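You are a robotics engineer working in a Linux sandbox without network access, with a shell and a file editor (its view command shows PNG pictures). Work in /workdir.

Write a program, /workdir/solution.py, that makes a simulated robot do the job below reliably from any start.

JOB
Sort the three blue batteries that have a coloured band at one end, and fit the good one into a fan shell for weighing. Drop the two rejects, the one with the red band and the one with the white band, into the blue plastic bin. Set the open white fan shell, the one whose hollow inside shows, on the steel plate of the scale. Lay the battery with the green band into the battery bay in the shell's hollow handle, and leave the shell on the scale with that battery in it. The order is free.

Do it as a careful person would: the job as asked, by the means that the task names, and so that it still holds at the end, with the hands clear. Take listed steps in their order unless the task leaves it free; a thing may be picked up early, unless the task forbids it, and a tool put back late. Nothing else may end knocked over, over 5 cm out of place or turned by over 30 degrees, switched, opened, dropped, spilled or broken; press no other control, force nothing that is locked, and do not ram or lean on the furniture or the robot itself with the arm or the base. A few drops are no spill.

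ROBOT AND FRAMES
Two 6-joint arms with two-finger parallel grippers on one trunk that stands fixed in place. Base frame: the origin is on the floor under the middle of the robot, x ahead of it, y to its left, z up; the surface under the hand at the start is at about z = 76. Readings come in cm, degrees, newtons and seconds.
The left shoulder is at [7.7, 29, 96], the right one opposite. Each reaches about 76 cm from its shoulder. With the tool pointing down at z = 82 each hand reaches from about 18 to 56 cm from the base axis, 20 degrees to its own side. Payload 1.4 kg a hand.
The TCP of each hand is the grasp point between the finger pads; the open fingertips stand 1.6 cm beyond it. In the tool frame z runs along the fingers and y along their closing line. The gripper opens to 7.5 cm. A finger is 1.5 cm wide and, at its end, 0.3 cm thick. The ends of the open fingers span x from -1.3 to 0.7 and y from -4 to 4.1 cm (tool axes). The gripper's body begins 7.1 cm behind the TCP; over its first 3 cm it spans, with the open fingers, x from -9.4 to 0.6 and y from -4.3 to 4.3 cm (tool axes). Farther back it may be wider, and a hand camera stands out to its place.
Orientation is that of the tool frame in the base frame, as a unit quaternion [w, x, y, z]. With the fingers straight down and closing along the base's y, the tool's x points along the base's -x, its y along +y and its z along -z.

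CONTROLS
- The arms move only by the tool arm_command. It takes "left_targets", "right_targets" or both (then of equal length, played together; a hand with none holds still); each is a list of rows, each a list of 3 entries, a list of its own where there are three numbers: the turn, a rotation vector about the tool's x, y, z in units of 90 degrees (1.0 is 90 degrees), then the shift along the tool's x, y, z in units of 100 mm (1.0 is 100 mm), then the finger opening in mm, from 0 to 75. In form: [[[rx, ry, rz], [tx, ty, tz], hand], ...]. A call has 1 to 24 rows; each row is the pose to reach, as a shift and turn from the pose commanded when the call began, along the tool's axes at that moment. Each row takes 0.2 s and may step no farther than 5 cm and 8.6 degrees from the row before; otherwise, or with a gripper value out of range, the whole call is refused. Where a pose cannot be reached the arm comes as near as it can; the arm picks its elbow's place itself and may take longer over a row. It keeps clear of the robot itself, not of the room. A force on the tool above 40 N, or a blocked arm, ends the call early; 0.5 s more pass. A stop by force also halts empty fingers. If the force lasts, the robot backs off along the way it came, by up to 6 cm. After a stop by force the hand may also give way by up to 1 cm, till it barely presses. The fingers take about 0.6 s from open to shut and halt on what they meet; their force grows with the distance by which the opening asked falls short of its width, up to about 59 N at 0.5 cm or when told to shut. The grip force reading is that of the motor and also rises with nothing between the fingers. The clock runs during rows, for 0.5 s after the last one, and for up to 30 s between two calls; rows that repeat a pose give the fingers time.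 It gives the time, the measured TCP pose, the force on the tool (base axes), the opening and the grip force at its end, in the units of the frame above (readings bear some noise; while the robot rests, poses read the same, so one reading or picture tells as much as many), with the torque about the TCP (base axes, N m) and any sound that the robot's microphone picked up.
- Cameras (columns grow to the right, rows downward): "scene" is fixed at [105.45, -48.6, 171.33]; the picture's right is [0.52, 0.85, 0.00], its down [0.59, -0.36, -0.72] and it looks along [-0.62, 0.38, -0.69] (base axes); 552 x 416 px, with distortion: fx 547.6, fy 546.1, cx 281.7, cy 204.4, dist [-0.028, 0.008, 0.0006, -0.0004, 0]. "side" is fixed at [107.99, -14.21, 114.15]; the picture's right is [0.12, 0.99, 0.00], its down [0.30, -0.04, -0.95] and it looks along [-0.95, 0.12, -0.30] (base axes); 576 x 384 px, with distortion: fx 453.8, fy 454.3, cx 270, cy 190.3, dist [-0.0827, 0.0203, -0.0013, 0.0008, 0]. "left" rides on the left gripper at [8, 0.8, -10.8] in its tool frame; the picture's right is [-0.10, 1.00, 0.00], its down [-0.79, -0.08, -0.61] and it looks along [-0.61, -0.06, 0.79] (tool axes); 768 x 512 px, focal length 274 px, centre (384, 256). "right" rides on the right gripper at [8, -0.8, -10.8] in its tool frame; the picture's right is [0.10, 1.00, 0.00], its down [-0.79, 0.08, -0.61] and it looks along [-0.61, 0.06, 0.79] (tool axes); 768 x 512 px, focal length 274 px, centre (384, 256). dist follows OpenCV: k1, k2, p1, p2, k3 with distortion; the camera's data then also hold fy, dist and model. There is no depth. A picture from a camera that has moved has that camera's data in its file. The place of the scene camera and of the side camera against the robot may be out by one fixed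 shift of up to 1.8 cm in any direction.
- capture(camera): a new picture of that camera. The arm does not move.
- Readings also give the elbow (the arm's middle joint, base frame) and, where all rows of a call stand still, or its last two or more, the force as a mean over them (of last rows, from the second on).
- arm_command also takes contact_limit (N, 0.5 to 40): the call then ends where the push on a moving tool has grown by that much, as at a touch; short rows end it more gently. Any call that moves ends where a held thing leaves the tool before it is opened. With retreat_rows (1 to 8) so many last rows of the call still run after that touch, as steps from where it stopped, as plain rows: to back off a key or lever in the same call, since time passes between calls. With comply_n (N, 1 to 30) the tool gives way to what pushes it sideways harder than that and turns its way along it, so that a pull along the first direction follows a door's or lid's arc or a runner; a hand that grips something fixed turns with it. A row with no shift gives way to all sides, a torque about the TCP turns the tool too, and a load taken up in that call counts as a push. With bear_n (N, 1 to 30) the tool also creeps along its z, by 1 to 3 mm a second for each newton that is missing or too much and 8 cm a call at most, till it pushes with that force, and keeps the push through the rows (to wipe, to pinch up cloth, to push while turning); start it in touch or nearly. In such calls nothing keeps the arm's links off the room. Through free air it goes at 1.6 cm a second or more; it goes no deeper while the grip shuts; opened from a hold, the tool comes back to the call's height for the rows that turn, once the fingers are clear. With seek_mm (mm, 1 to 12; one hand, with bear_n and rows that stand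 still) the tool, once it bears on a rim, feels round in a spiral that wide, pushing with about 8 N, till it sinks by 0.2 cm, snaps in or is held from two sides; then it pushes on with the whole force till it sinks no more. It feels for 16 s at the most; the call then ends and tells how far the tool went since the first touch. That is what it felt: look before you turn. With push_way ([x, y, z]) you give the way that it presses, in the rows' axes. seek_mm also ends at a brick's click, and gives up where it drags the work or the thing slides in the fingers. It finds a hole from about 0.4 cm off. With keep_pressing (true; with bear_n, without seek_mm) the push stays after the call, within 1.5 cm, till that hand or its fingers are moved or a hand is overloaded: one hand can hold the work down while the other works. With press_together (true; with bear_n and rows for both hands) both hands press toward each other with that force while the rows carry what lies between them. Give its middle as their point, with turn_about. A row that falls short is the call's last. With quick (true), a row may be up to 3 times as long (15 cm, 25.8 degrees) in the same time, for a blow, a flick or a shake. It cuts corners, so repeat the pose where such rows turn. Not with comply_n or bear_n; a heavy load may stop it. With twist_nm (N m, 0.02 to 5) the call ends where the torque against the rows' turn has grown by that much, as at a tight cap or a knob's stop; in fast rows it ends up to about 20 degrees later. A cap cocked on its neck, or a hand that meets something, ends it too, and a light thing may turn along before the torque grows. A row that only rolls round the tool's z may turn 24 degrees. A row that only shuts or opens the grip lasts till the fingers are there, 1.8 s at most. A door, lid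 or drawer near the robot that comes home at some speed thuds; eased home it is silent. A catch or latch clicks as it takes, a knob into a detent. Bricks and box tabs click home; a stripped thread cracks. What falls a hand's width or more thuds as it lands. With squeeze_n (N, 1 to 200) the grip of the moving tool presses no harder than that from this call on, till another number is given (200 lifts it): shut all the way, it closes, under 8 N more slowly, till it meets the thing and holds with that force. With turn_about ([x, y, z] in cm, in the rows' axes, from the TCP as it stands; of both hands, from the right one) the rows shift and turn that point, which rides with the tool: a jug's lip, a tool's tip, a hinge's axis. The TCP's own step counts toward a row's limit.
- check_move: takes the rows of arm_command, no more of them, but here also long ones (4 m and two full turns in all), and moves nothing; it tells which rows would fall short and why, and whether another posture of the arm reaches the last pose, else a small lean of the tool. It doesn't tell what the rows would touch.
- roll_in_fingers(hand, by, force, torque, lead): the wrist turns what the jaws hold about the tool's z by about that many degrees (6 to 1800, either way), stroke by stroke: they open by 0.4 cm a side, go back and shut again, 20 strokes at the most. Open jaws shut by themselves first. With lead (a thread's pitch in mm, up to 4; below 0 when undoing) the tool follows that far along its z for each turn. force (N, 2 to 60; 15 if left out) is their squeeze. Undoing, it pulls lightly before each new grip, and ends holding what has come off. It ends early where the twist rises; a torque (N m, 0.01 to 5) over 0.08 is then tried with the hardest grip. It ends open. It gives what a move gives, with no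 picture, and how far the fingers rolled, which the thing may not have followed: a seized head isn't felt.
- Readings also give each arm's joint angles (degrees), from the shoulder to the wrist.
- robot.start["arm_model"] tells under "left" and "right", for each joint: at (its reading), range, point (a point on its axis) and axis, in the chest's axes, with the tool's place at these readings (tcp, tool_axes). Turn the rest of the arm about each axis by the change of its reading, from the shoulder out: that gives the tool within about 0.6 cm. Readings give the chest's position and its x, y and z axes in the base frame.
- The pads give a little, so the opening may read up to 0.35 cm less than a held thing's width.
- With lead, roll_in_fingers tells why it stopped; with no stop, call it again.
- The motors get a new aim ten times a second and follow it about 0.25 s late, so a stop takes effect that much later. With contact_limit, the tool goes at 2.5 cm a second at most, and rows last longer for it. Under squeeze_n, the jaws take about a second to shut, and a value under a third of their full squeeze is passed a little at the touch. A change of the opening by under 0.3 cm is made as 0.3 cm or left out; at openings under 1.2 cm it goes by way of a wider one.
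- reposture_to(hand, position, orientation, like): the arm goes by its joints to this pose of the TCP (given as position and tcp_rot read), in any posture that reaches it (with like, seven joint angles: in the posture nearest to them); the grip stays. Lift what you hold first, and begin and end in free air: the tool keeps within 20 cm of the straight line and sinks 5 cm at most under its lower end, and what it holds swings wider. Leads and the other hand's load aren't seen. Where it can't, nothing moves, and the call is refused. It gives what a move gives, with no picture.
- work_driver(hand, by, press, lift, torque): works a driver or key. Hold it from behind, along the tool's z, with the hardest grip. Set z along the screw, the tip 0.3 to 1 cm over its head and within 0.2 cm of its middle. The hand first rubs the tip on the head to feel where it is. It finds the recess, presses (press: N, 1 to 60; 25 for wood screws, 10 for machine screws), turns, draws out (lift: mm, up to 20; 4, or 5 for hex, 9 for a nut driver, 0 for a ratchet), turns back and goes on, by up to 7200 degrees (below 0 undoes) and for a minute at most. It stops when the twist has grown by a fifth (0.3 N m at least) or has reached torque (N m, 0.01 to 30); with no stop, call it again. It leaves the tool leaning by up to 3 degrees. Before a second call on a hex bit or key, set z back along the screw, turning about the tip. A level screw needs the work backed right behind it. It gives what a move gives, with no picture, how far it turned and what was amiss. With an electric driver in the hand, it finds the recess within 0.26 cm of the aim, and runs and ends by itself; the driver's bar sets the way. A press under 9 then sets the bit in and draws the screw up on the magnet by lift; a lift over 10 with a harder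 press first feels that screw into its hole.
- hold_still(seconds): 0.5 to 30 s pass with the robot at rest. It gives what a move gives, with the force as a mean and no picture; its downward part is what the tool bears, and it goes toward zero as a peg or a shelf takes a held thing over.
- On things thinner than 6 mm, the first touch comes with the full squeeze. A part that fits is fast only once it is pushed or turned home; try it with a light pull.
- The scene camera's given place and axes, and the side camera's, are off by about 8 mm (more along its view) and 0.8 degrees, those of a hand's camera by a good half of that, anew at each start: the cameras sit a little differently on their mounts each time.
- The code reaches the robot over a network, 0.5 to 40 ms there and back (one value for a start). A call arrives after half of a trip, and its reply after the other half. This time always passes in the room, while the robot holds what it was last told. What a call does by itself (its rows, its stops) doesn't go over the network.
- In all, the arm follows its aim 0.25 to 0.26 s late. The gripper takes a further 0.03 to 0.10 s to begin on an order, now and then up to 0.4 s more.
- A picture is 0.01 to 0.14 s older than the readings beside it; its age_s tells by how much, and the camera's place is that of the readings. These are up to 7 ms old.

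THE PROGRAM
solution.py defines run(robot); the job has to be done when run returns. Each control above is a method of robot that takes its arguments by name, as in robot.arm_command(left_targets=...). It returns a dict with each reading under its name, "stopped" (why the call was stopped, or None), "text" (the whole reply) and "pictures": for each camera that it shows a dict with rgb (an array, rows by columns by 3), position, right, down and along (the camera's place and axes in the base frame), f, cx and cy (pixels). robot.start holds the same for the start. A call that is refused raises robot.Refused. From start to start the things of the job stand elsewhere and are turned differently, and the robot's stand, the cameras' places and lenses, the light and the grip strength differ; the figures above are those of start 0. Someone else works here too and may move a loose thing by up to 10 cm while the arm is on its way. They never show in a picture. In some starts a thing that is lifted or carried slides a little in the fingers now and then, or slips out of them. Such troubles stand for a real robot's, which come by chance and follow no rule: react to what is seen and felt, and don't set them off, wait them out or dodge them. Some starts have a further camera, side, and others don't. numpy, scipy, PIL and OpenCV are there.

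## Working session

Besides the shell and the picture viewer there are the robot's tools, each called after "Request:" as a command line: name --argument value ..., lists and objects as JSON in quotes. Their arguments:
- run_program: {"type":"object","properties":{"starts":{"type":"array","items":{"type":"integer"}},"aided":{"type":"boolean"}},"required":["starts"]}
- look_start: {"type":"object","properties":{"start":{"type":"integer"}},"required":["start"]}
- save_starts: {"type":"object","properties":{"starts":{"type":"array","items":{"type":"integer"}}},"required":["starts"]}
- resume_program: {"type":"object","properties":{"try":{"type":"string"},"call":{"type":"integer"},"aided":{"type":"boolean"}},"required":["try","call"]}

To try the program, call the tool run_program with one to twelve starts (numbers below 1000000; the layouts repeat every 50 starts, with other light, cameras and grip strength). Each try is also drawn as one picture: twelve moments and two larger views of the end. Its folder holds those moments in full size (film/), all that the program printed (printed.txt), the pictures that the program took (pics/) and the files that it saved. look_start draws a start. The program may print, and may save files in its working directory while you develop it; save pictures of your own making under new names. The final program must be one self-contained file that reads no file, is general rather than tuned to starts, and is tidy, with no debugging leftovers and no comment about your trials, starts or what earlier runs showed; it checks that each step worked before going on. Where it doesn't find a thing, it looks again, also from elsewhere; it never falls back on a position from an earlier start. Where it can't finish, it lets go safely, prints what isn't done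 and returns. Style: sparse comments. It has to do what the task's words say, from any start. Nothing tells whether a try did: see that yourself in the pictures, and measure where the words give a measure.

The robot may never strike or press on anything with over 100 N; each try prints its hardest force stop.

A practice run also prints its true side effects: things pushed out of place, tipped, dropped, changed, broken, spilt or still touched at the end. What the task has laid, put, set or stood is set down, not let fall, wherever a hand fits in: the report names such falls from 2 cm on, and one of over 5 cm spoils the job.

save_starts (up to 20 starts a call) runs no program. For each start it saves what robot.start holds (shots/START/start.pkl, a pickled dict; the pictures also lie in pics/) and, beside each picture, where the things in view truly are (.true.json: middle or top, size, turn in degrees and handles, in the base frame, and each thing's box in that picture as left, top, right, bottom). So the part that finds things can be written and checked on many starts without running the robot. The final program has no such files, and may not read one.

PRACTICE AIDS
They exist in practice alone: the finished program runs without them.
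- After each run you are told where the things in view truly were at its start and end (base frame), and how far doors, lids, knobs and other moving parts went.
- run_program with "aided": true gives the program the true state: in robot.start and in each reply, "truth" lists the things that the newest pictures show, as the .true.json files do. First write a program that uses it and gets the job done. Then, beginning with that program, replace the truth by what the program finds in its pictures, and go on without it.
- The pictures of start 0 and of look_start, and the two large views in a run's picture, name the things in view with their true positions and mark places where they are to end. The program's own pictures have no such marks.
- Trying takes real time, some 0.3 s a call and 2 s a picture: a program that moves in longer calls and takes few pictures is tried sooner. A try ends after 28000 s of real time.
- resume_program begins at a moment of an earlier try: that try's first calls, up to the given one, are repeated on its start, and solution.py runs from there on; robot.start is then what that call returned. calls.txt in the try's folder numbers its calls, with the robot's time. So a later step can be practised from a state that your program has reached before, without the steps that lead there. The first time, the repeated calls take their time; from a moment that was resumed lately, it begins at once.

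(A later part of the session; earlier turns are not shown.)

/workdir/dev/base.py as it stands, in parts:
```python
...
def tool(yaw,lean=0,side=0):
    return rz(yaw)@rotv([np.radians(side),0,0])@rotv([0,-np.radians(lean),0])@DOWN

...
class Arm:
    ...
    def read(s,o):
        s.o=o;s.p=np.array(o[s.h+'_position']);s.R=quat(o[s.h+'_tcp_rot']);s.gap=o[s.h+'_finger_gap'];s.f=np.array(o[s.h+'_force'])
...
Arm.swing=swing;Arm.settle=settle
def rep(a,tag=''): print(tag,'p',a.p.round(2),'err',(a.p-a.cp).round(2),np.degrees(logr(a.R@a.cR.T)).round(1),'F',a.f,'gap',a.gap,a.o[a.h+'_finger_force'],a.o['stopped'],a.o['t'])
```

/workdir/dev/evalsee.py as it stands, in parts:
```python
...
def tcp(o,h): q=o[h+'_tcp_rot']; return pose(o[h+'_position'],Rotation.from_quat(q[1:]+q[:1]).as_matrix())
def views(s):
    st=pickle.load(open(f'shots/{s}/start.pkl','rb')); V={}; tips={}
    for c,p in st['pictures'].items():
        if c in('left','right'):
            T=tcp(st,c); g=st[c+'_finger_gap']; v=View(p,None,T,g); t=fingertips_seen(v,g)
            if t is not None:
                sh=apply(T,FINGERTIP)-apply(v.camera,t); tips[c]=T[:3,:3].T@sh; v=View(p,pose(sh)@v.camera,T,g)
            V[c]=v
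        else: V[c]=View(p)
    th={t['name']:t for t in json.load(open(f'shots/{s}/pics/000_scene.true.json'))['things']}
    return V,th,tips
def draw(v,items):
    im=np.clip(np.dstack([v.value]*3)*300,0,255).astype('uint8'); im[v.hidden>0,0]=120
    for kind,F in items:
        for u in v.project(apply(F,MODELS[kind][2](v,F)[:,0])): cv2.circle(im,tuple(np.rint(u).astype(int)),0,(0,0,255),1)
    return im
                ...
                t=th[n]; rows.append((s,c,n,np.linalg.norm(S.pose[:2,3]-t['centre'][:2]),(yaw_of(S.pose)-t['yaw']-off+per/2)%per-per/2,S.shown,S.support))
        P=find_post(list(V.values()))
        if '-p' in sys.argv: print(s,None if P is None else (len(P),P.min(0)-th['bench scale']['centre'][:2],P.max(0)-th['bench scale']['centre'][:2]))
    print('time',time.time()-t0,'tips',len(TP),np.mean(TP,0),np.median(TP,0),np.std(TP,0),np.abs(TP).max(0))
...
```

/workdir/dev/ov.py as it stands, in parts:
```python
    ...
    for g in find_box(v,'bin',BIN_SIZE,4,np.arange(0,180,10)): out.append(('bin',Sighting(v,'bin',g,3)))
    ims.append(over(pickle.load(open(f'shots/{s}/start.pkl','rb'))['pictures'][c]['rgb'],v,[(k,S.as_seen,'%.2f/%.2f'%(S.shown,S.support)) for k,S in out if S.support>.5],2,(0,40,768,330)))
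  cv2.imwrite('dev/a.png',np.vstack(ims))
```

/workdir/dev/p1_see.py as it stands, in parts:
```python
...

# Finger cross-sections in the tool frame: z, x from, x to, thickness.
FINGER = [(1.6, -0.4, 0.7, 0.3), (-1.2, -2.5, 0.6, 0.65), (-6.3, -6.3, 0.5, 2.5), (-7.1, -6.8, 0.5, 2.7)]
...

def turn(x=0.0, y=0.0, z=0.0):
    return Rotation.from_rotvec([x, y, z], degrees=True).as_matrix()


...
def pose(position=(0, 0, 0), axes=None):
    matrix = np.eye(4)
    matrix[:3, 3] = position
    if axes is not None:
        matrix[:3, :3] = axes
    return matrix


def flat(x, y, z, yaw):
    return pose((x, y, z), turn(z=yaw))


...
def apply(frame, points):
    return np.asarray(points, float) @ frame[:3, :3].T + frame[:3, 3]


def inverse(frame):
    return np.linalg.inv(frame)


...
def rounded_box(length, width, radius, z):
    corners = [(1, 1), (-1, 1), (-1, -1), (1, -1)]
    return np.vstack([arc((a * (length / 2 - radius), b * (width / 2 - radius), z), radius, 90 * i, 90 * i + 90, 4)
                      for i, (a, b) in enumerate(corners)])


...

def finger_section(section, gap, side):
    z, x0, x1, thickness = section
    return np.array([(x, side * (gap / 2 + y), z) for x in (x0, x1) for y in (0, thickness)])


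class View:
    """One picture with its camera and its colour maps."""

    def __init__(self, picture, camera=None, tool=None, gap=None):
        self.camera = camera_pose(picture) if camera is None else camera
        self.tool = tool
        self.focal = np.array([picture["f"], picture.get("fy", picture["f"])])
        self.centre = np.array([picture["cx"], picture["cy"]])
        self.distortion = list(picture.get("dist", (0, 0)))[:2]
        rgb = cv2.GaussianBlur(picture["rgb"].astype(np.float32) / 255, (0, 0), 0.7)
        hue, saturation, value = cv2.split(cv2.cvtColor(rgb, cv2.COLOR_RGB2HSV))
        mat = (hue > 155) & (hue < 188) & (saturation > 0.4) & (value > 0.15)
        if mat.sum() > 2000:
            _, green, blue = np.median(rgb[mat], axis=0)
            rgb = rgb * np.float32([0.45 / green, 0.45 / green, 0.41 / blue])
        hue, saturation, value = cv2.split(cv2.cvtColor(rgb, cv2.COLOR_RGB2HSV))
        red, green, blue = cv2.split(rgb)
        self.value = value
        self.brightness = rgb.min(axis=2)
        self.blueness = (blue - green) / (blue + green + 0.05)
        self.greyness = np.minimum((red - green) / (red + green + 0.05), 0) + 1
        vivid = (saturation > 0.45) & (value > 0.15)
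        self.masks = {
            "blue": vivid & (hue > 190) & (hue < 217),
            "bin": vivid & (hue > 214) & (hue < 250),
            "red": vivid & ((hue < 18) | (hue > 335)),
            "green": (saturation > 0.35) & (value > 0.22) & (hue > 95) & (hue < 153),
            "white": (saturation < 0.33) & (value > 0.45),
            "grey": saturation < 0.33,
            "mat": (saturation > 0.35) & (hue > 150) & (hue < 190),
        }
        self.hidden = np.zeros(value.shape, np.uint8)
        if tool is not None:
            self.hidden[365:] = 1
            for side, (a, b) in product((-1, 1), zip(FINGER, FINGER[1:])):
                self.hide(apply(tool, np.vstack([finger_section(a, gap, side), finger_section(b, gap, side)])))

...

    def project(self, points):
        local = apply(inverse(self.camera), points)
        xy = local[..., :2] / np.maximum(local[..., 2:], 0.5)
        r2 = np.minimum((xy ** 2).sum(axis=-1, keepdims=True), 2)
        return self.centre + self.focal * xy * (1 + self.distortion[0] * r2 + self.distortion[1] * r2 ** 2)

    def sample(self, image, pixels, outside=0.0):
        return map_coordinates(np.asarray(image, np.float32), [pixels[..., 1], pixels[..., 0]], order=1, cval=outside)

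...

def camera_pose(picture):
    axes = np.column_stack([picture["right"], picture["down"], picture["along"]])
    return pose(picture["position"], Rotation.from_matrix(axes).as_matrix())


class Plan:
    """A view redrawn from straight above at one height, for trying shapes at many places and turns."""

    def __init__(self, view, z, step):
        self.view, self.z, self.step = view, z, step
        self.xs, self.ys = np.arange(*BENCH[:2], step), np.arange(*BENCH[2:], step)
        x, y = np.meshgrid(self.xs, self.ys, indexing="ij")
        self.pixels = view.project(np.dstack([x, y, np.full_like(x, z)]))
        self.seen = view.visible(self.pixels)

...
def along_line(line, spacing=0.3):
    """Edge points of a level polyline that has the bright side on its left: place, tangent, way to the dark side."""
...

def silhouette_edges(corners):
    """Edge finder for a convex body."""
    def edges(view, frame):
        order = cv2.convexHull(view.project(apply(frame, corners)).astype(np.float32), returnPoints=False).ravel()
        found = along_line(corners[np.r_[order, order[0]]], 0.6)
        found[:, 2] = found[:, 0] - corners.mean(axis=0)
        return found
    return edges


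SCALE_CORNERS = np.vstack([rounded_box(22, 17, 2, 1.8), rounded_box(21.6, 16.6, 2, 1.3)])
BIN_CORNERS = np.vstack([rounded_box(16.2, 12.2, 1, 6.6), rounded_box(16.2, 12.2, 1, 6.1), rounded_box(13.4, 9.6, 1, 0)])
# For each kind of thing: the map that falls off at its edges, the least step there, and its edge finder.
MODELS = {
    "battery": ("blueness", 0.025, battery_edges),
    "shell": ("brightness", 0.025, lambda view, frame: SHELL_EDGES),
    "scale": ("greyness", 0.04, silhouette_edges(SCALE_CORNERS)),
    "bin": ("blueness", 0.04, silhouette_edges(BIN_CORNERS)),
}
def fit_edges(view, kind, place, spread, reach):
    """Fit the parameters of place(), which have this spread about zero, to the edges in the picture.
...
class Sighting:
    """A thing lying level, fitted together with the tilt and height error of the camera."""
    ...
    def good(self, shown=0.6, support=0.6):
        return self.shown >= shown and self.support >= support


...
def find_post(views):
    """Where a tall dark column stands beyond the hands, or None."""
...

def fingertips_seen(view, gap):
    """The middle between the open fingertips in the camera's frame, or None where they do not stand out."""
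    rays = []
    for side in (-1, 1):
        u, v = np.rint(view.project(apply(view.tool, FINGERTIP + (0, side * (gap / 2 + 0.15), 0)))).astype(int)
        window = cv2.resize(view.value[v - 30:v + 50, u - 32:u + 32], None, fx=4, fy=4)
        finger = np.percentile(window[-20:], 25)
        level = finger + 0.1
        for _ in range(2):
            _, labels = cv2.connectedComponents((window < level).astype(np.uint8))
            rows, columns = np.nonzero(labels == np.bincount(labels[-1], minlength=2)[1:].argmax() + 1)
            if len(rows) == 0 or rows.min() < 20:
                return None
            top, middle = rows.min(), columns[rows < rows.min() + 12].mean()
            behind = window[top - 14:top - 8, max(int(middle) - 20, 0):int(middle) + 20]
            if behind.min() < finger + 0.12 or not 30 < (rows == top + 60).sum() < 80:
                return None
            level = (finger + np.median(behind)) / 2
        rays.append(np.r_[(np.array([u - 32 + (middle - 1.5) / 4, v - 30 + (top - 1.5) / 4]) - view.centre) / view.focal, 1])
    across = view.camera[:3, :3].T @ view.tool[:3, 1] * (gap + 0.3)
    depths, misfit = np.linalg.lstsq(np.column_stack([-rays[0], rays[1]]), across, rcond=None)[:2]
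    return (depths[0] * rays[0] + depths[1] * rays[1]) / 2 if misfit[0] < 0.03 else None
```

View /workdir/dev/a.png

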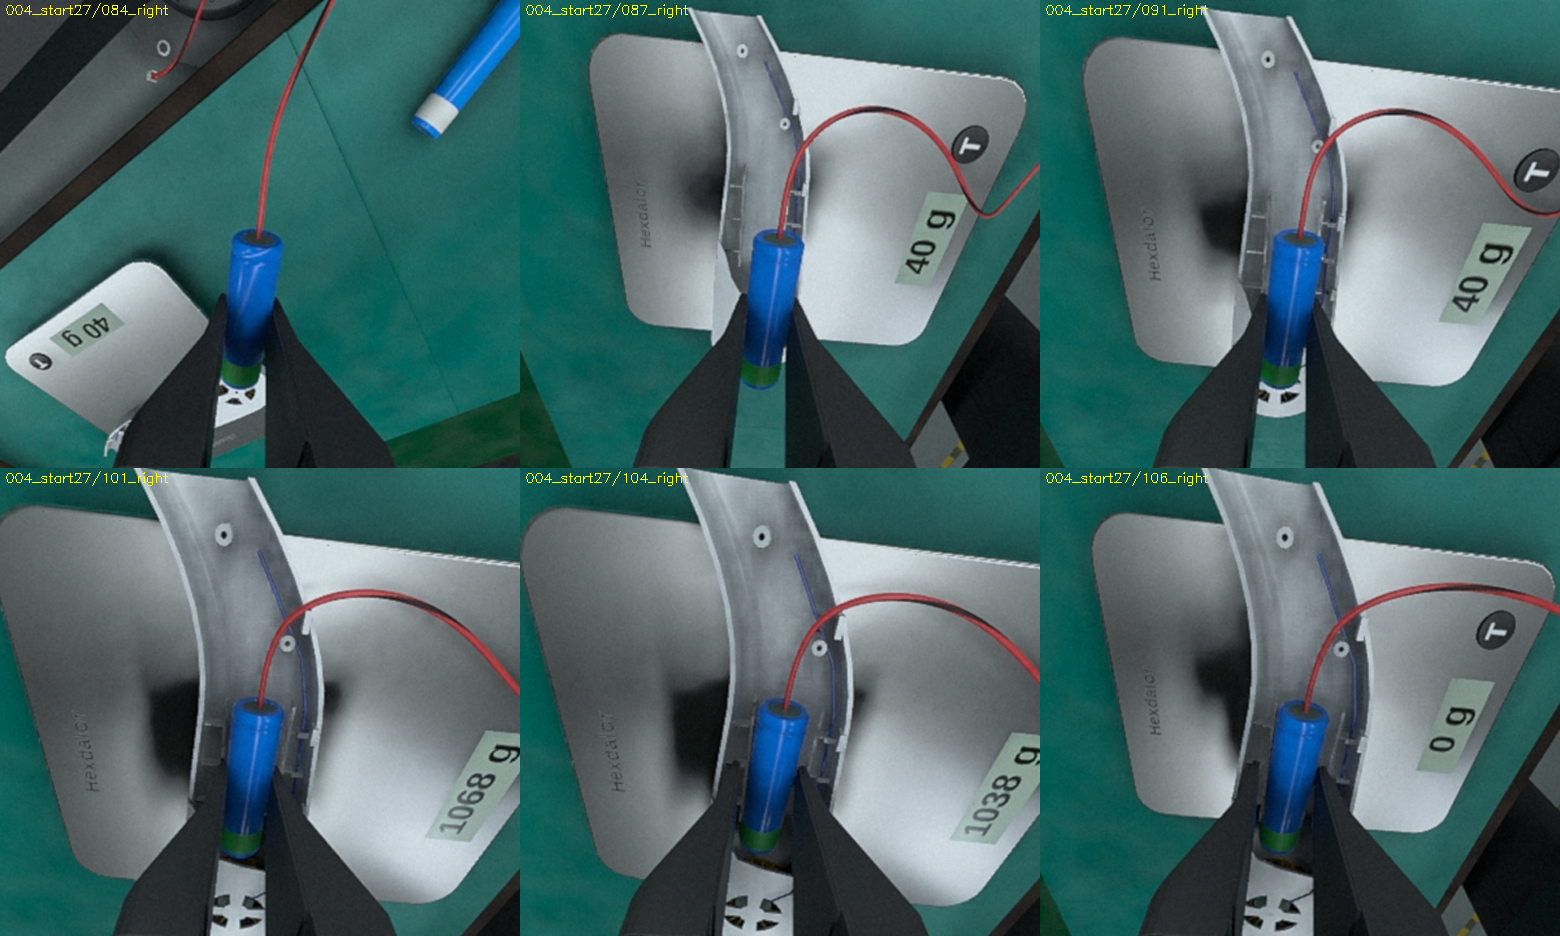

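```bash
cd /workdir && cat > dev/fing.py <<'E'
import sys; sys.path.insert(0,'dev')
from evalsee import *
log=pickle.load(open('runs/004_start27/log.pkl','rb'))
L=[];last={}
for e in log:
    if e['kind']=='move': last=e['o']
    elif e['hand']: L.append((e['hand'],last,e['o']['pictures'][e['hand']]))
if __name__=='__main__':
    ims=[]
    for i in (1,21):
        h,o,p=L[i]; T=tcp(o,h); g=o[h+'_finger_gap']; v=View(p,None,T,g); print(i,g,inverse(T)@v.camera)
        im=cv2.resize(p['rgb'][...,::-1],None,fx=3,fy=3,interpolation=cv2.INTER_CUBIC); im=(255*(im/255.)**.55).astype('uint8')
        for s in(-1,1):
            for sec in FINGER:
                for u in v.project(apply(T,finger_section(sec,g,s))): cv2.circle(im,tuple(np.rint(u*3+1).astype(int)),3,(0,0,255),-1)
        ims.append(im[200*3:440*3,150*3:630*3])
    cv2.imwrite('dev/a.png',np.vstack(ims))
E
python3 dev/fing.py
```

```text
1 7.5 [[  0.1   -0.79  -0.61   7.96]
 [  1.     0.08   0.06  -0.78]
 [ -0.    -0.61   0.79 -10.73]
 [  0.     0.     0.     1.  ]]
21 5.11 [[  0.1   -0.79  -0.61   8.  ]
 [  1.     0.08   0.06  -0.76]
 [ -0.    -0.61   0.79 -10.75]
 [  0.     0.     0.     1.  ]]
```

View /workdir/dev/a.png

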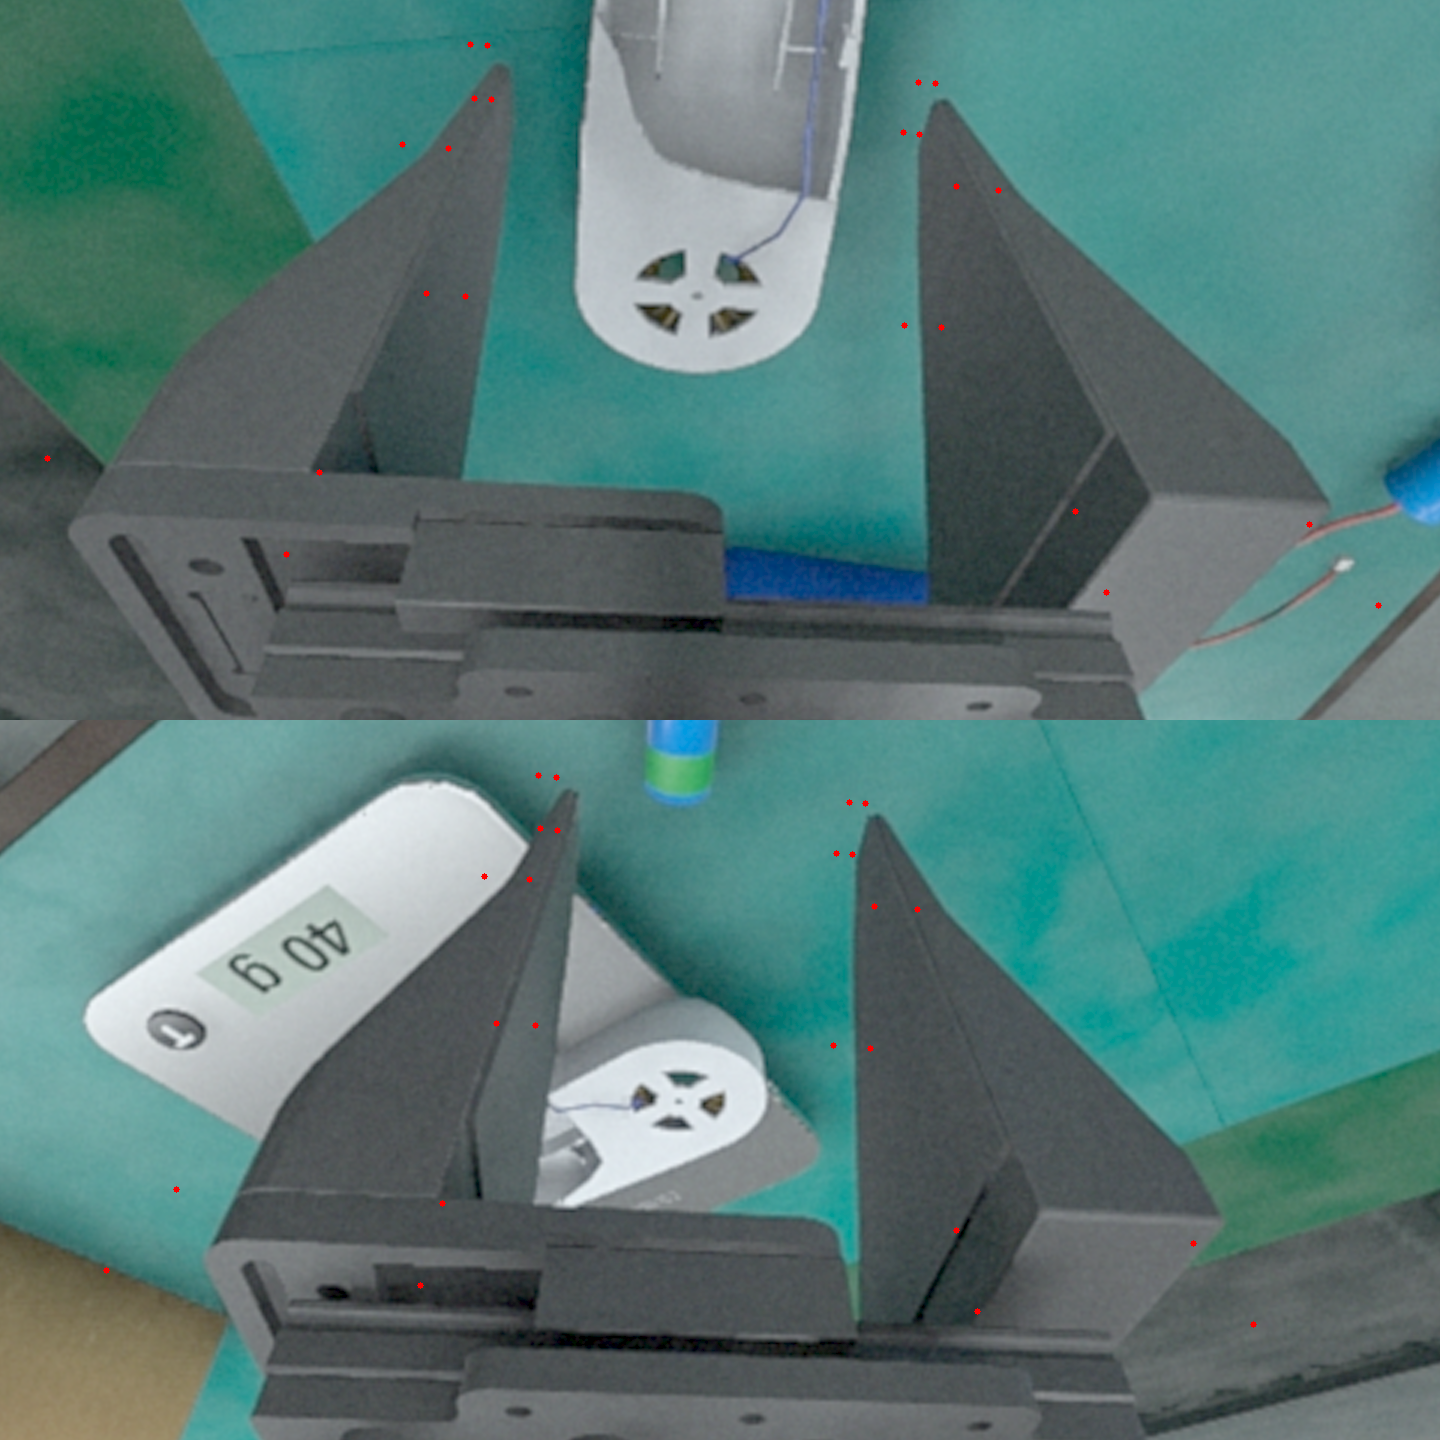

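```bash
cd /workdir && cat > dev/fing2.py <<'E'
import sys; sys.path.insert(0,'dev')
from fing import *
from scipy.optimize import least_squares
from scipy.sparse import lil_matrix
h,o,p=L[1]; T=tcp(o,h); v=View(p,None,T,7.5); t=fingertips_seen(v,7.5); sh=apply(T,FINGERTIP)-apply(v.camera,t); print('shift',T[:3,:3].T@sh)
C=inverse(T)@pose(sh)@v.camera
def hit(u,vv,ax,val):
    d=C[:3,:3]@np.r_[(np.array([u/3+150-1/3,vv/3+200-1/3])-v.centre)/v.focal,1]; return C[:3,3]+d*(val-C[ax,3])/d[ax]
for u in[(490,68),(425,155),(180,358),(105,470),(948,103),(1020,197),(1290,443),(1330,503)]: print('outer',hit(*u,0,.65))
for u in[(513,95),(505,190),(463,478)]: print('inner',hit(*u,1,-3.75))
for u in[(920,140),(919,250),(928,570)]: print('inner',hit(*u,1,3.75))
E
python3 dev/fing2.py
```

```text
Traceback (most recent call last):
  File "/workdir/dev/fing2.py", line 5, in <module>
    h,o,p=L[1]; T=tcp(o,h); v=View(p,None,T,7.5); t=fingertips_seen(v,7.5); sh=apply(T,FINGERTIP)-apply(v.camera,t); print('shift',T[:3,:3].T@sh)
                                                                                                  ~~~~~^^^^^^^^^^^^
  File "/workdir/dev/p1_see.py", line 64, in apply
    return np.asarray(points, float) @ frame[:3, :3].T + frame[:3, 3]
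           ~~~~~~~~~~~~~~~~~~~~~~~~~~^~~~~~~~~~~~~~~~~
ValueError: matmul: Input operand 0 does not have enough dimensions (has 0, gufunc core with signature (n?,k),(k,m?)->(n?,m?) requires 1)
```

```bash
cd /workdir && cat > dev/fing2.py <<'E'
import sys; sys.path.insert(0,'dev')
from fing import *
from scipy.optimize import least_squares
# initial joint fit on hand-picked corners of two pictures
pts={1:dict(o=[[(492,66),(425,155),(180,358),(105,470)],[(948,101),(1020,197),(1290,443),(1330,503)]],i=[[(513,95),(463,478)],[(920,140),(928,570)]]),
     21:dict(o=[[(566,792-720),(520,870-720),(280,1108-720),(235,1195-720)],[(882,817-720),(945,912-720),(1188,1152-720),(1222,1218-720)]],i=[[(579,820-720),(534,1200-720)],[(859,855-720),(859,1300-720)]])}
def res(x):
    r=[]
    for k,d in pts.items():
        h,o,p=L[k]; T=tcp(o,h); g=o[h+'_finger_gap']; v=V[k]
        for j,s in enumerate((-1,1)):
            for n,u in enumerate(d['o'][j]):
                P=np.array([x[3+3*n],s*(g/2+x[4+3*n]),x[5+3*n]])-x[:3]
                r+=list(v.project(apply(T,P))-(np.array(u)/3+(150,200)-1/3))
            P=np.array([x[15],s*g/2,x[16]])-x[:3]
            r+=list(v.project(apply(T,P))-(np.array(d['i'][j][0])/3+(150,200)-1/3))
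    r+=list((x[3:15:3]-.65)*10)+[(x[5]-1.6)*5]
    return r
V={k:View(L[k][2],None,tcp(L[k][1],'right'),5) for k in pts}
s=least_squares(res,[0,0,0,.6,.3,1.6,.6,.6,-1.2,.6,2.2,-5,.6,2.3,-6,-.4,1.6]); print(s.x[:3],s.x[3:15].reshape(4,3),s.x[15:],np.abs(s.fun).max(),s.fun.std())
for k,d in pts.items():
  v=V[k]; T=v.tool; C=pose(s.x[:3])@inverse(T)@v.camera; g=L[k][1]['right_finger_gap']
  def hit(u,vv,ax,val):
    d=C[:3,:3]@np.r_[(np.array([u/3+150-1/3,vv/3+200-1/3])-v.centre)/v.focal,1]; return C[:3,3]+d*(val-C[ax,3])/d[ax]
  for j,sg in enumerate((-1,1)):
    for u in d['i'][j]: print(k,'inner',hit(*u,1,sg*g/2))
E
python3 dev/fing2.py
```

```text
[ 0.17 -0.44 -0.01] [[ 0.54  0.27  1.6 ]
 [ 0.65  0.69 -1.1 ]
 [ 0.85  2.27 -5.37]
 [ 0.55  2.49 -6.15]] [-0.25  1.71] 6.054296313734142 2.3359104455833464
1 inner [ 0.05 -3.75  1.36]
1 inner [-3.61 -3.75 -3.74]
1 inner [-0.51  3.75  1.8 ]
1 inner [-4.86  3.75 -4.2 ]
21 inner [ 0.24 -2.56  1.25]
21 inner [-2.85 -2.56 -4.09]
21 inner [-0.27  2.56  1.62]
21 inner [-4.59  2.56 -4.46]
```

```bash
cd /workdir && cat > dev/fing3.py <<'E'
import sys; sys.path.insert(0,'dev')
from fing import *
import p1_see as S
from scipy.optimize import least_squares
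from scipy.sparse import lil_matrix
def model(m,g):
    out=[]
    for j,s in enumerate((-1,1)):
        a=m[0] if False else 0
        O=np.array([(m[0],m[1],1.5),(m[2],m[3],m[4]),(m[5],m[6],m[7])]); I=np.array([(m[8],m[10],1.5),(m[9],m[11],-3.5)])
        for line,w,ns in((O[:2],1,8),(O[1:],1,10),(I,-1,12)):
            t=np.linspace(.06,.94,ns)[:,None]; P=line[0]+(line[1]-line[0])*t; P=P*(1,s,1)+(0,s*g/2,0)
            out+=[(p,(line[1]-line[0])*(1,s,1),(0,s*w,0)) for p in P]
        out.append(((m[12],s*(g/2+.14),m[13]),(0,1,0),(0,0,1)))
    return np.array(out,float)
m=np.array([.55,.28,.65,.69,-1.1,.8,2.27,-5.37,-.35,-4.2,0,0,.55,1.6])
D=[]
for s in range(40):
    st=pickle.load(open(f'shots/{s}/start.pkl','rb'))
    for c in('left','right'): D.append((('s',s,c),st['pictures'][c],tcp(st,c),st[c+'_finger_gap']))
for i,(h,o,p) in enumerate(L):
    if o[h+'_finger_force']<3 and i<30: D.append((('r',0,h),p,tcp(o,h),o[h+'_finger_gap']))
VV=[]
for k,p,T,g in D:
    v=View(p,inverse(T)@camera_pose(p)); v.dark=-np.sqrt(v.value); v.masks=v.blueness=v.greyness=v.brightness=None; VV.append(v)
def place(v,x): return v.camera@pose(x[:3],turn(*x[3:]))@inverse(v.camera)
X=np.zeros((len(D),6)); 
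for it in range(3):
    sup=[];M=[]
    for n,((k,p,T,g),v) in enumerate(zip(D,VV)):
        E=model(m,g); S.MODELS['f']=('dark',.02,lambda view,frame:E)
        x,sh,su=fit_edges(v,'f',lambda x:place(v,x),[.45]*3+[.5]*3,0.8) if False else (None,0,0)
        pl=lambda x:pose(x[:3])
        x,sh,su=fit_edges(v,'f',pl,[.45]*3,1.0)
        x2,sh,su=fit_edges(v,'f',lambda y:pose(x)@place(v,y),[.45]*3+[.5]*3,.25)
        F=pose(x)@place(v,x2); sup.append(su)
        P=v.project(apply(F,E[:,0])); N=(v.project(apply(F,E[:,0]+.05*E[:,1]))-P)[:,::-1]*(1,-1); N/=np.linalg.norm(N,axis=1,keepdims=True)
        N*=np.sign((N*(v.project(apply(F,E[:,0]+.05*E[:,2]))-P)).sum(1,keepdims=True))
        st=np.arange(-6,6.01,.1); f=-gaussian_filter1d(v.sample(v.dark,P[:,None]+st[:,None]*N[:,None]),6,axis=1,order=1,mode='nearest')*10
        b=f.argmax(1); ok=(f.max(1)>.025)&(np.abs(st[b])<4.5)
        M.append((P+st[b][:,None]*N,N,ok&(su>.35),F))
    print('support',np.percentile(sup,[5,25,50,75]))
    keys=sorted({d[0] for d in D}); ki=[keys.index(d[0]) for d in D]
    x0=np.zeros((len(keys),6))
    for n,k in enumerate(ki): x0[k,:3]=M[n][3][:3,3]
    def res(z):
        mm=z[:14]; xs=z[14:].reshape(-1,6); r=[]
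        for n,(Q,N,ok,F) in enumerate(M):
            v=VV[n]; x=xs[ki[n]]; F=pose(x[:3])@place(v,np.r_[0,0,0,x[3:]])
            r.append(((v.project(apply(F,model(mm,D[n][3])[:,0]))-Q)*N).sum(1)*ok/.5)
        r.append((xs/([.45]*3+[.5]*3)).ravel()); r.append((mm-m0)/sg)
        return np.concatenate(r)
    m0=np.array([.6,.28,.65,.69,-1.1,.65,2.27,-5.37,-.35,-4.2,0,0,.6,1.6]); sg=np.array([.1,.2,.1,.3,.5,.1,.5,.01,.3,1,.03,.1,.1,.05])
    ne=len(model(m,5)); J=lil_matrix((ne*len(M)+6*len(keys)+14,14+6*len(keys)))
    for n in range(len(M)): J[n*ne:(n+1)*ne,:14]=1; J[n*ne:(n+1)*ne,14+6*ki[n]:20+6*ki[n]]=1
    for i in range(6*len(keys)): J[ne*len(M)+i,14+i]=1
    for i in range(14): J[ne*len(M)+6*len(keys)+i,i]=1
    s=least_squares(res,np.r_[m,x0.ravel()],jac_sparsity=J,loss='soft_l1',f_scale=2,max_nfev=25)
    m=s.x[:14]; xs=s.x[14:].reshape(-1,6); print(m,'\nmean',xs.mean(0),'std',xs.std(0),'max',np.abs(xs).max(0))
    R=s.fun[:ne*len(M)].reshape(len(M),ne)*.5; OK=np.array([a[2] for a in M])
    print('rms',np.sqrt((R**2).sum()/OK.sum()))
for c in('left','right'):
    I=[n for n in range(len(D)) if D[n][0][2]==c]; print(c,(R[I].sum(0)/np.maximum(OK[I].sum(0),1)).round(1), xs[[k for k in range(len(keys)) if keys[k][2]==c]].mean(0))
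print(xs[keys.index(('r',0,'right'))],xs[keys.index(('s',27,'right'))])
E
time python3 dev/fing3.py
```

```text
support [0.79 0.89 0.95 0.97]
[ 0.59  0.29  0.59  0.78 -1.21  0.69  2.4  -5.37 -0.59 -4.93  0.02  0.21  0.51  1.58] 
mean [-0.04 -0.02  0.07  0.02 -0.1  -0.04] std [0.4  0.29 0.47 0.27 0.26 0.28] max [1.16 0.79 1.62 0.83 0.72 0.66]
rms 0.5263427685049871
support [0.77 0.9  0.94 0.97]
[ 0.63  0.26  0.6   0.77 -1.22  0.67  2.43 -5.37 -0.49 -4.97 -0.01  0.22  0.5   1.59] 
mean [-0.04 -0.03  0.06  0.03 -0.09 -0.04] std [0.4  0.29 0.47 0.29 0.28 0.27] max [1.15 0.8  1.63 0.87 0.82 0.69]
rms 0.5491173320008661
support [0.77 0.9  0.94 0.97]
[ 0.63  0.25  0.59  0.77 -1.22  0.67  2.43 -5.37 -0.5  -4.96 -0.    0.22  0.5   1.58] 
mean [-0.03 -0.02  0.06  0.03 -0.09 -0.04] std [0.4  0.29 0.47 0.29 0.28 0.27] max [1.15 0.81 1.62 0.89 0.95 0.66]
rms 0.5553606697957022
left [-0.  -0.  -0.  -0.  -0.  -0.1 -0.1 -0.1 -0.1 -0.1 -0.  -0.1  0.1  0.   0.1  0.1  0.  -0.3  0.3  0.2 -0.2 -0.4 -0.3 -0.2 -0.1 -0.1  0.1  0.1  0.   0.2 -0.   0.   0.1
  0.   0.1  0.1  0.   0.1  0.1  0.1  0.1  0.  -0.1 -0.2 -0.2 -0.4 -0.4 -0.5  0.8  0.6  0.3 -0.  -0.3 -0.3 -0.1 -0.   0.   0.1  0.2  0.1  0.2 -0.1] [-0.05  0.01  0.06  0.08  0.04 -0.07]
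right [-0.  -0.  -0.  -0.1 -0.1 -0.1 -0.1 -0.1  0.   0.   0.  -0.  -0.1 -0.1 -0.2 -0.2 -0.3  0.7  0.4  0.1 -0.2 -0.5 -0.3 -0.2 -0.1 -0.   0.1  0.1  0.2  0.3  0.1  0.1  0.
 -0.   0.   0.  -0.1  0.1 -0.1  0.1  0.1  0.1 -0.   0.1  0.  -0.  -0.2 -0.1 -0.1  0.5  0.2 -0.1 -0.5 -0.3 -0.3 -0.1 -0.   0.   0.2  0.3  0.1 -0. ] [-0.01 -0.06  0.05 -0.03 -0.23 -0.01]
[-0.11  0.56  0.22 -0.31 -0.72 -0.09] [-0.13  0.5   0.27 -0.5  -0.33 -0.13]
real	0m47.631s
user	0m47.140s
sys	0m0.662s
```

```bash
cd /workdir && python3 - <<'E'
import re
s=open('dev/p1_see.py').read()
a=s.index('# Finger cross-sections'); b=s.index('def turn(')
s=s[:a]+'''# A finger's outline as the hand camera sees it, in the tool frame with y from its pad: up its back, down its far edge.
FINGER = np.array([(0.6, 2.6, -6.3), (0.67, 2.43, -5.37), (0.6, 0.77, -1.22), (0.62, 0.25, 1.5), (0.5, 0.13, 1.58),
                   (-0.4, 0.0, 1.5), (-1.7, 0.02, 0.3), (-4.96, 0.22, -3.5), (-7.5, 0.35, -6.3)])
FINGERTIP = 1.6


'''+s[b:]
a=s.index('def finger_section'); b=s.index('class View')
s=s[:a]+'''def on_finger(points, gap, side):
    return np.asarray(points) * (1, side, 1) + (0, side * gap / 2, 0)


'''+s[b:]
s=s.replace('''    def __init__(self, picture, camera=None, tool=None, gap=None):
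        self.camera = camera_pose(picture) if camera is None else camera
        self.tool = tool
''','''    def __init__(self, picture, tool=None, gap=None):
        axes = np.column_stack([picture["right"], picture["down"], picture["along"]])
        self.camera = pose(picture["position"], Rotation.from_matrix(axes).as_matrix())
        self.tool, self.gap = tool, gap
''')
s=s.replace('''        self.value = value
''','''        self.darkness = 1 - np.sqrt(value)
''')
a=s.index('        if tool is not None:\n            self.hidden[365'); b=s.index('    def project')
s=s[:a]+'''
    def mount(self, shift):
        """Move a hand camera by this shift in the tool frame, and blank out the gripper."""
        self.camera = pose(self.tool[:3, :3] @ shift) @ self.camera
        for side in (-1, 1):
            self.hide(self.project(apply(self.tool, on_finger(FINGER, self.gap, side))))
        self.hide(self.project(apply(self.tool, [(0.6, -30, -6), (0.6, 30, -6), (0.6, 30, -16), (0.6, -30, -16)])))

    def hide(self, outline):
        outline = np.rint(outline).astype(np.int32)
        cv2.fillPoly(self.hidden, [outline], 1)
        cv2.polylines(self.hidden, [outline], True, 1, 4)

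'''+s[b:]
a=s.index('def camera_pose'); b=s.index('class Plan')
s=s[:a]+s[b:]
a=s.index('def silhouette_edges'); b=s.index('SCALE_CORNERS =')
s=s[:a]+'''def around(line, centre, spacing):
    edges = along_line(line, spacing)
    edges[:, 2] = edges[:, 0] - centre
    return edges


def finger_edges(view, frame):
    return np.vstack([around(on_finger(FINGER[1:-1], view.gap, side), on_finger((-1, 0.2, -2), view.gap, side), 0.2)
                      for side in (-1, 1)])


def silhouette_edges(corners):
    """Edge finder for a convex body."""
    def edges(view, frame):
        order = cv2.convexHull(view.project(apply(frame, corners)).astype(np.float32), returnPoints=False).ravel()
        return around(corners[np.r_[order, order[0]]], corners.mean(axis=0), 0.6)
    return edges


'''+s[b:]
s=s.replace('''MODELS = {
''','''MODELS = {
    "fingers": ("darkness", 0.02, finger_edges),
''')
a=s.index('def fingertips_seen')
s=s[:a]+'''def camera_shift(view):
    """How far a hand camera sits from its given place, judged by where it sees the fingers, or None."""
    x, _, support = fit_edges(view, "fingers", lambda x: view.tool @ pose(x), (0.5, 0.5, 0.5), 1.2)
    return -x if support > 0.7 else None
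'''
open('dev/p1_see.py','w').write(s)
e=open('dev/evalsee.py').read()
a=e.index("            T=tcp(st,c)"); b=e.index("            V[c]=v")
e=e[:a]+'''            v=View(p,tcp(st,c),st[c+'_finger_gap']); t=camera_shift(v)
            if t is not None: tips[c]=t
            v.mount(np.zeros(3) if t is None else t)
'''+e[b:]
e=e.replace("v.value]","1-v.darkness]").replace("        P=find_post(list(V.values()))\n","        P=find_post(list(V.values())) if '-p' in sys.argv else None\n")
open('dev/evalsee.py','w').write(e)
E
python3 dev/evalsee.py 0 40 && python3 dev/ov.py
```

```text
time 28.593249082565308 tips 80 [-0.    0.05  0.06] [-0.01  0.05  0.01] [0.41 0.31 0.46] [1.13 0.86 1.76]
bench sca scene ok 77 good 46 err [1.77 3.69] yaw [0.28 0.9 ] supp [0.41 0.93] bad 3 []
bench sca side ok 74 good 43 err [1.26 2.05] yaw [0.32 0.85] supp [0.41 0.78] bad 6 []
bench sca left ok 114 good 76 err [0.93 2.51] yaw [1.71 3.83] supp [0.4  0.99] bad 44 [(11, 'l', 11, -83, 1.0, 0.7), (11, 'l', 9, -86, 0.95, 0.69), (31, 'l', 10, -87, 1.0, 0.67)]
fan shell scene ok 44 good 40 err [1.58 3.29] yaw [1.1  2.36] supp [0.34 0.8 ] bad 27 []
fan shell side ok 38 good 38 err [1.25 2.16] yaw [1.16 3.55] supp [0.67 0.76] bad 18 []
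fan shell left ok 41 good 35 err [1.49 3.58] yaw [1.74 7.79] supp [0.4  0.81] bad 141 []
green-rin scene ok 40 good 40 err [1.68 3.55] yaw [0.76 2.69] supp [0.91 0.99] bad 0 []
green-rin side ok 26 good 26 err [1.37 2.65] yaw [1.25 5.43] supp [0.84 0.96] bad 1 [(13, 's', 31, 174, 1.0, 0.63)]
green-rin left ok 68 good 67 err [1.29 2.57] yaw [1.9  5.03] supp [0.84 0.98] bad 3 [(1, 'l', 7, -4, 1.0, 0.93)]
parts bin scene ok 55 good 44 err [1.89 3.95] yaw [0.75 3.07] supp [0.34 0.87] bad 25 [(2, 's', 2, 89, 1.0, 0.55), (13, 's', 8, 89, 1.0, 0.59), (39, 's', 3, -89, 1.0, 0.51)]
parts bin side ok 54 good 51 err [1.51 3.62] yaw [0.6  4.19] supp [0.59 0.88] bad 26 [(9, 's', 1, -66, 1.0, 0.53), (9, 's', 3, -70, 1.0, 0.5), (10, 's', 1, -64, 1.0, 0.56), (17, 's', 1, 89, 1.0, 0.53), (18, 's', 1, -70, 1.0, 0.54)]
parts bin left ok 56 good 53 err [2.56 3.84] yaw [1.55 4.58] supp [0.65 0.86] bad 69 [(1, 'r', 14, 85, 1.0, 0.52), (3, 'r', 6, 81, 1.0, 0.52), (4, 'l', 4, -87, 0.78, 0.54), (5, 'r', 6, 87, 1.0, 0.54), (5, 'l', 7, -87, 0.59, 0.6)]
red-ringe scene ok 38 good 38 err [1.8  4.23] yaw [1.33 5.42] supp [0.91 1.  ] bad 0 []
red-ringe side ok 24 good 24 err [1.4  2.78] yaw [1.76 5.38] supp [0.7 1. ] bad 3 []
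red-ringe left ok 71 good 70 err [1.86 3.24] yaw [2.21 5.14] supp [0.91 1.  ] bad 1 [(9, 'l', 19, 24, 1.0, 0.78)]
white-rin scene ok 40 good 39 err [1.68 4.61] yaw [1.25 4.01] supp [0.8  0.99] bad 0 []
white-rin side ok 38 good 38 err [1.41 3.22] yaw [1.23 6.37] supp [0.84 0.96] bad 1 [(1, 's', 13, 116, 1.0, 0.96)]
white-rin left ok 79 good 79 err [1.3 3.1] yaw [2.03 5.23] supp [0.78 0.98] bad 0 []
```

View /workdir/dev/a.png

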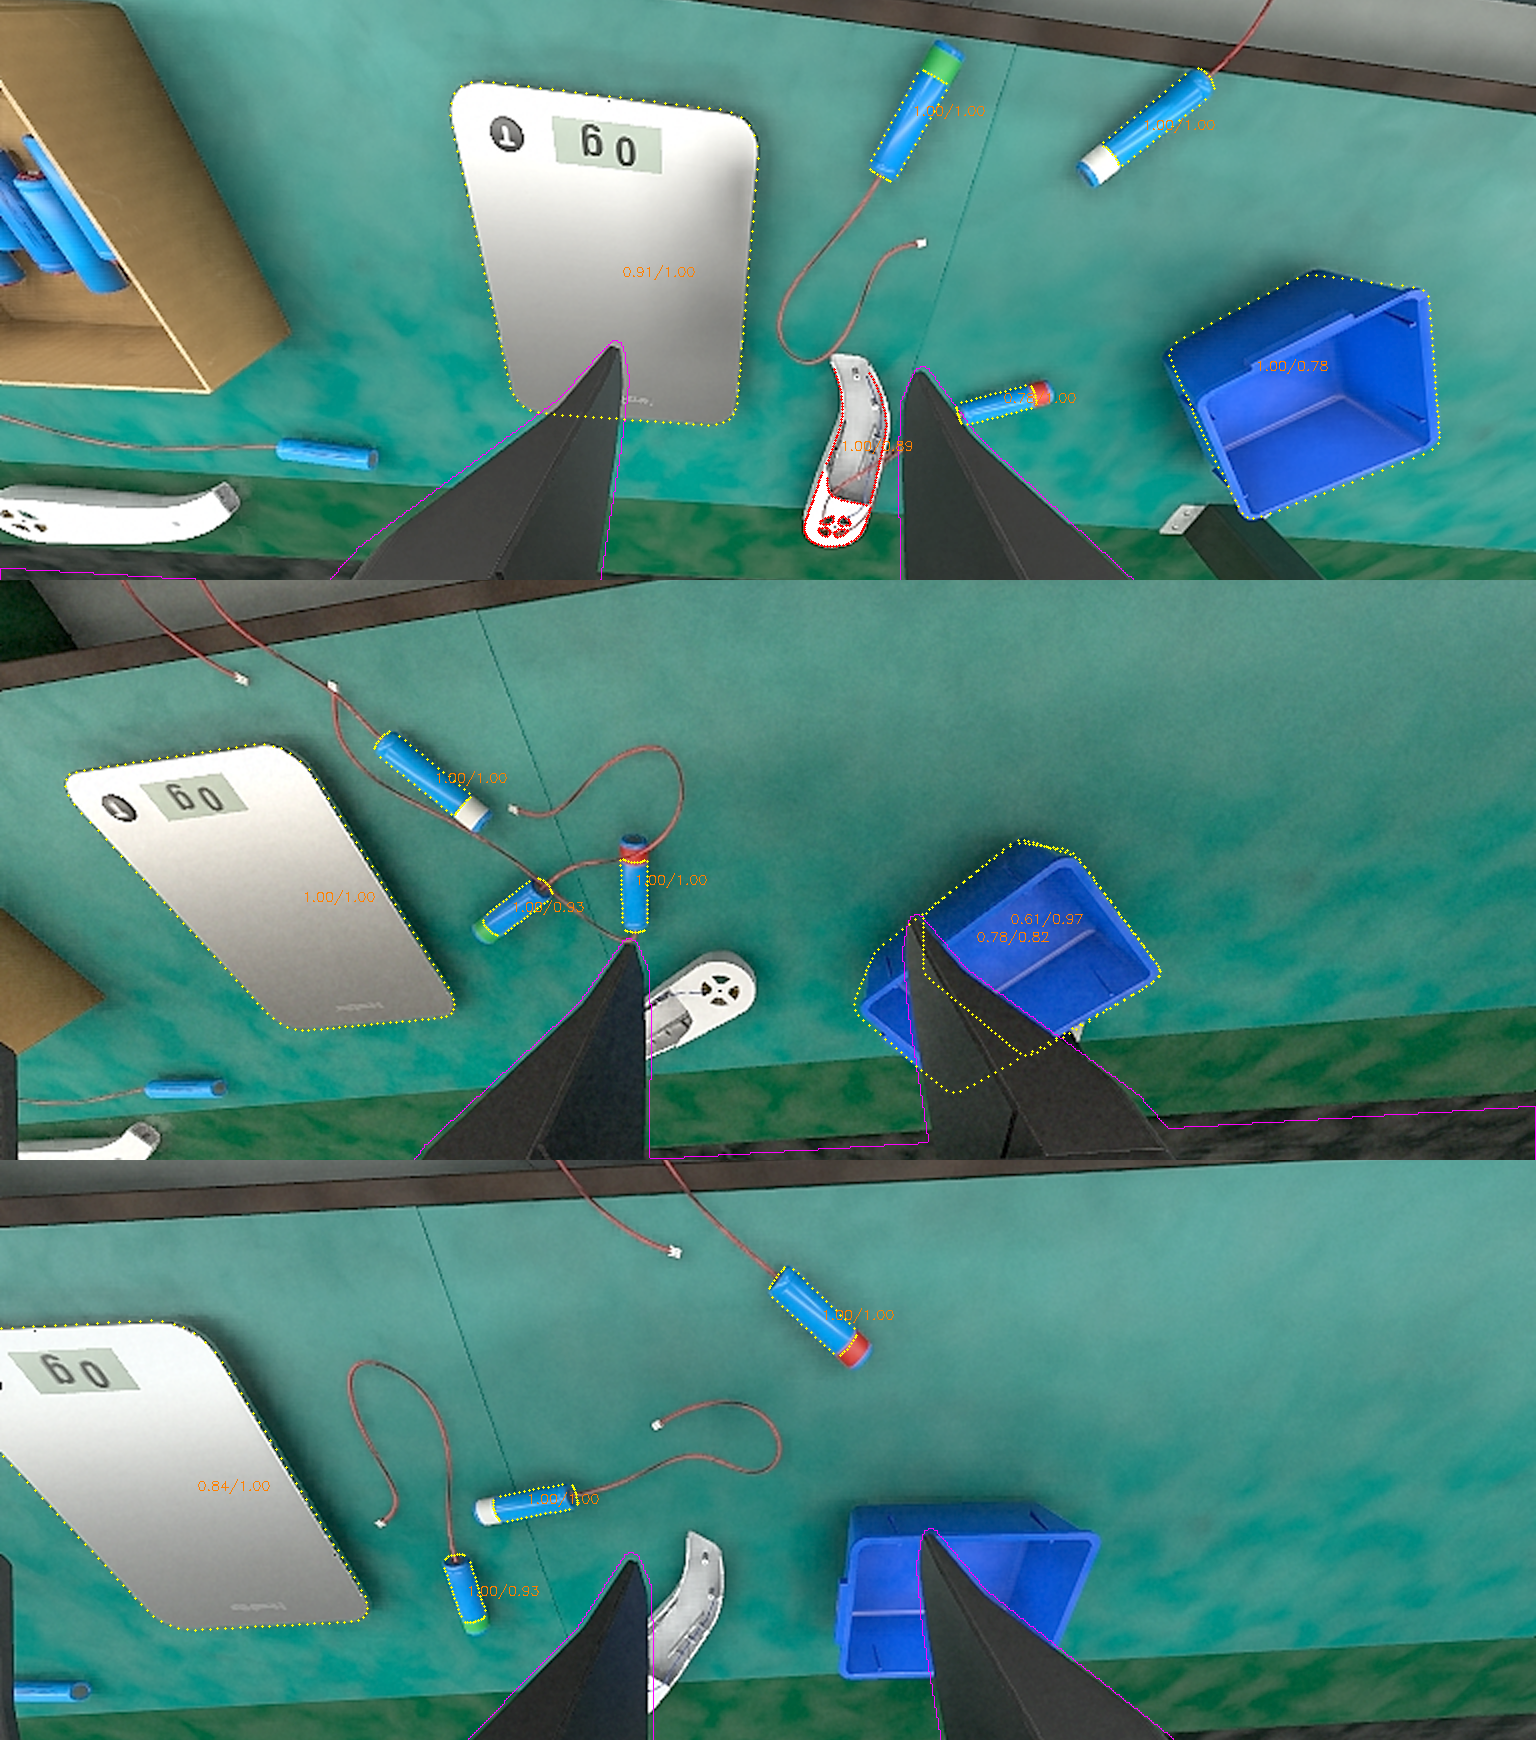

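```bash
cd /workdir && cat > dev/bintune.py <<'E'
import sys; sys.path.insert(0,'dev')
from evalsee import *
import p1_see as S
data=[]
for s in range(0,40,2):
    V,th,_=views(s); t=th['parts bin']
    for c,v in V.items():
        g=Sighting(v,'bin',flat(*t['centre'][:2],76,t['yaw']+90),3)
        if g.good(.7,.6): v.masks=None; data.append((c,v,g.pose,t))
print(len(data))
def score(p):
    C=np.vstack([rounded_box(p[0],p[1],p[4],6.6),rounded_box(p[0],p[1],p[4],6.6-p[5]),rounded_box(p[2],p[3],p[6],0)])
    S.MODELS['bin']=('blueness',.04,silhouette_edges(C))
    R=[Sighting(v,'bin',g,1.) for c,v,g,t in data]
    return np.mean([r.support for r in R])-.03*np.mean([abs(r.pose[2,3]-76) for r in R]),np.mean([r.pose[2,3]-76 for r in R])
p=np.array([15.8,12.0,13.8,10,1,.5,1]); best=score(p); print(best)
for st in(.4,.2):
  for i in range(7):
    for d in(st,-st):
        while True:
            q=p.copy(); q[i]+=d; sc=score(q)
            if sc[0]>best[0]+.001 and q[i]>0.05: p,best=q,sc
            else: break
  print(p,best)
E
time python3 dev/bintune.py
```

```text
69
(0.8566115006830124, 0.7174194292929379)
[15.8 12.4 13.8 10.4  1.   0.5  0.6] (0.8805515679380447, 0.4603608138081827)
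[15.8 12.4 14.  10.4  1.   0.7  0.6] (0.8905188244662712, 0.40379390063227294)
real	0m23.694s
user	0m23.447s
sys	0m0.455s
```

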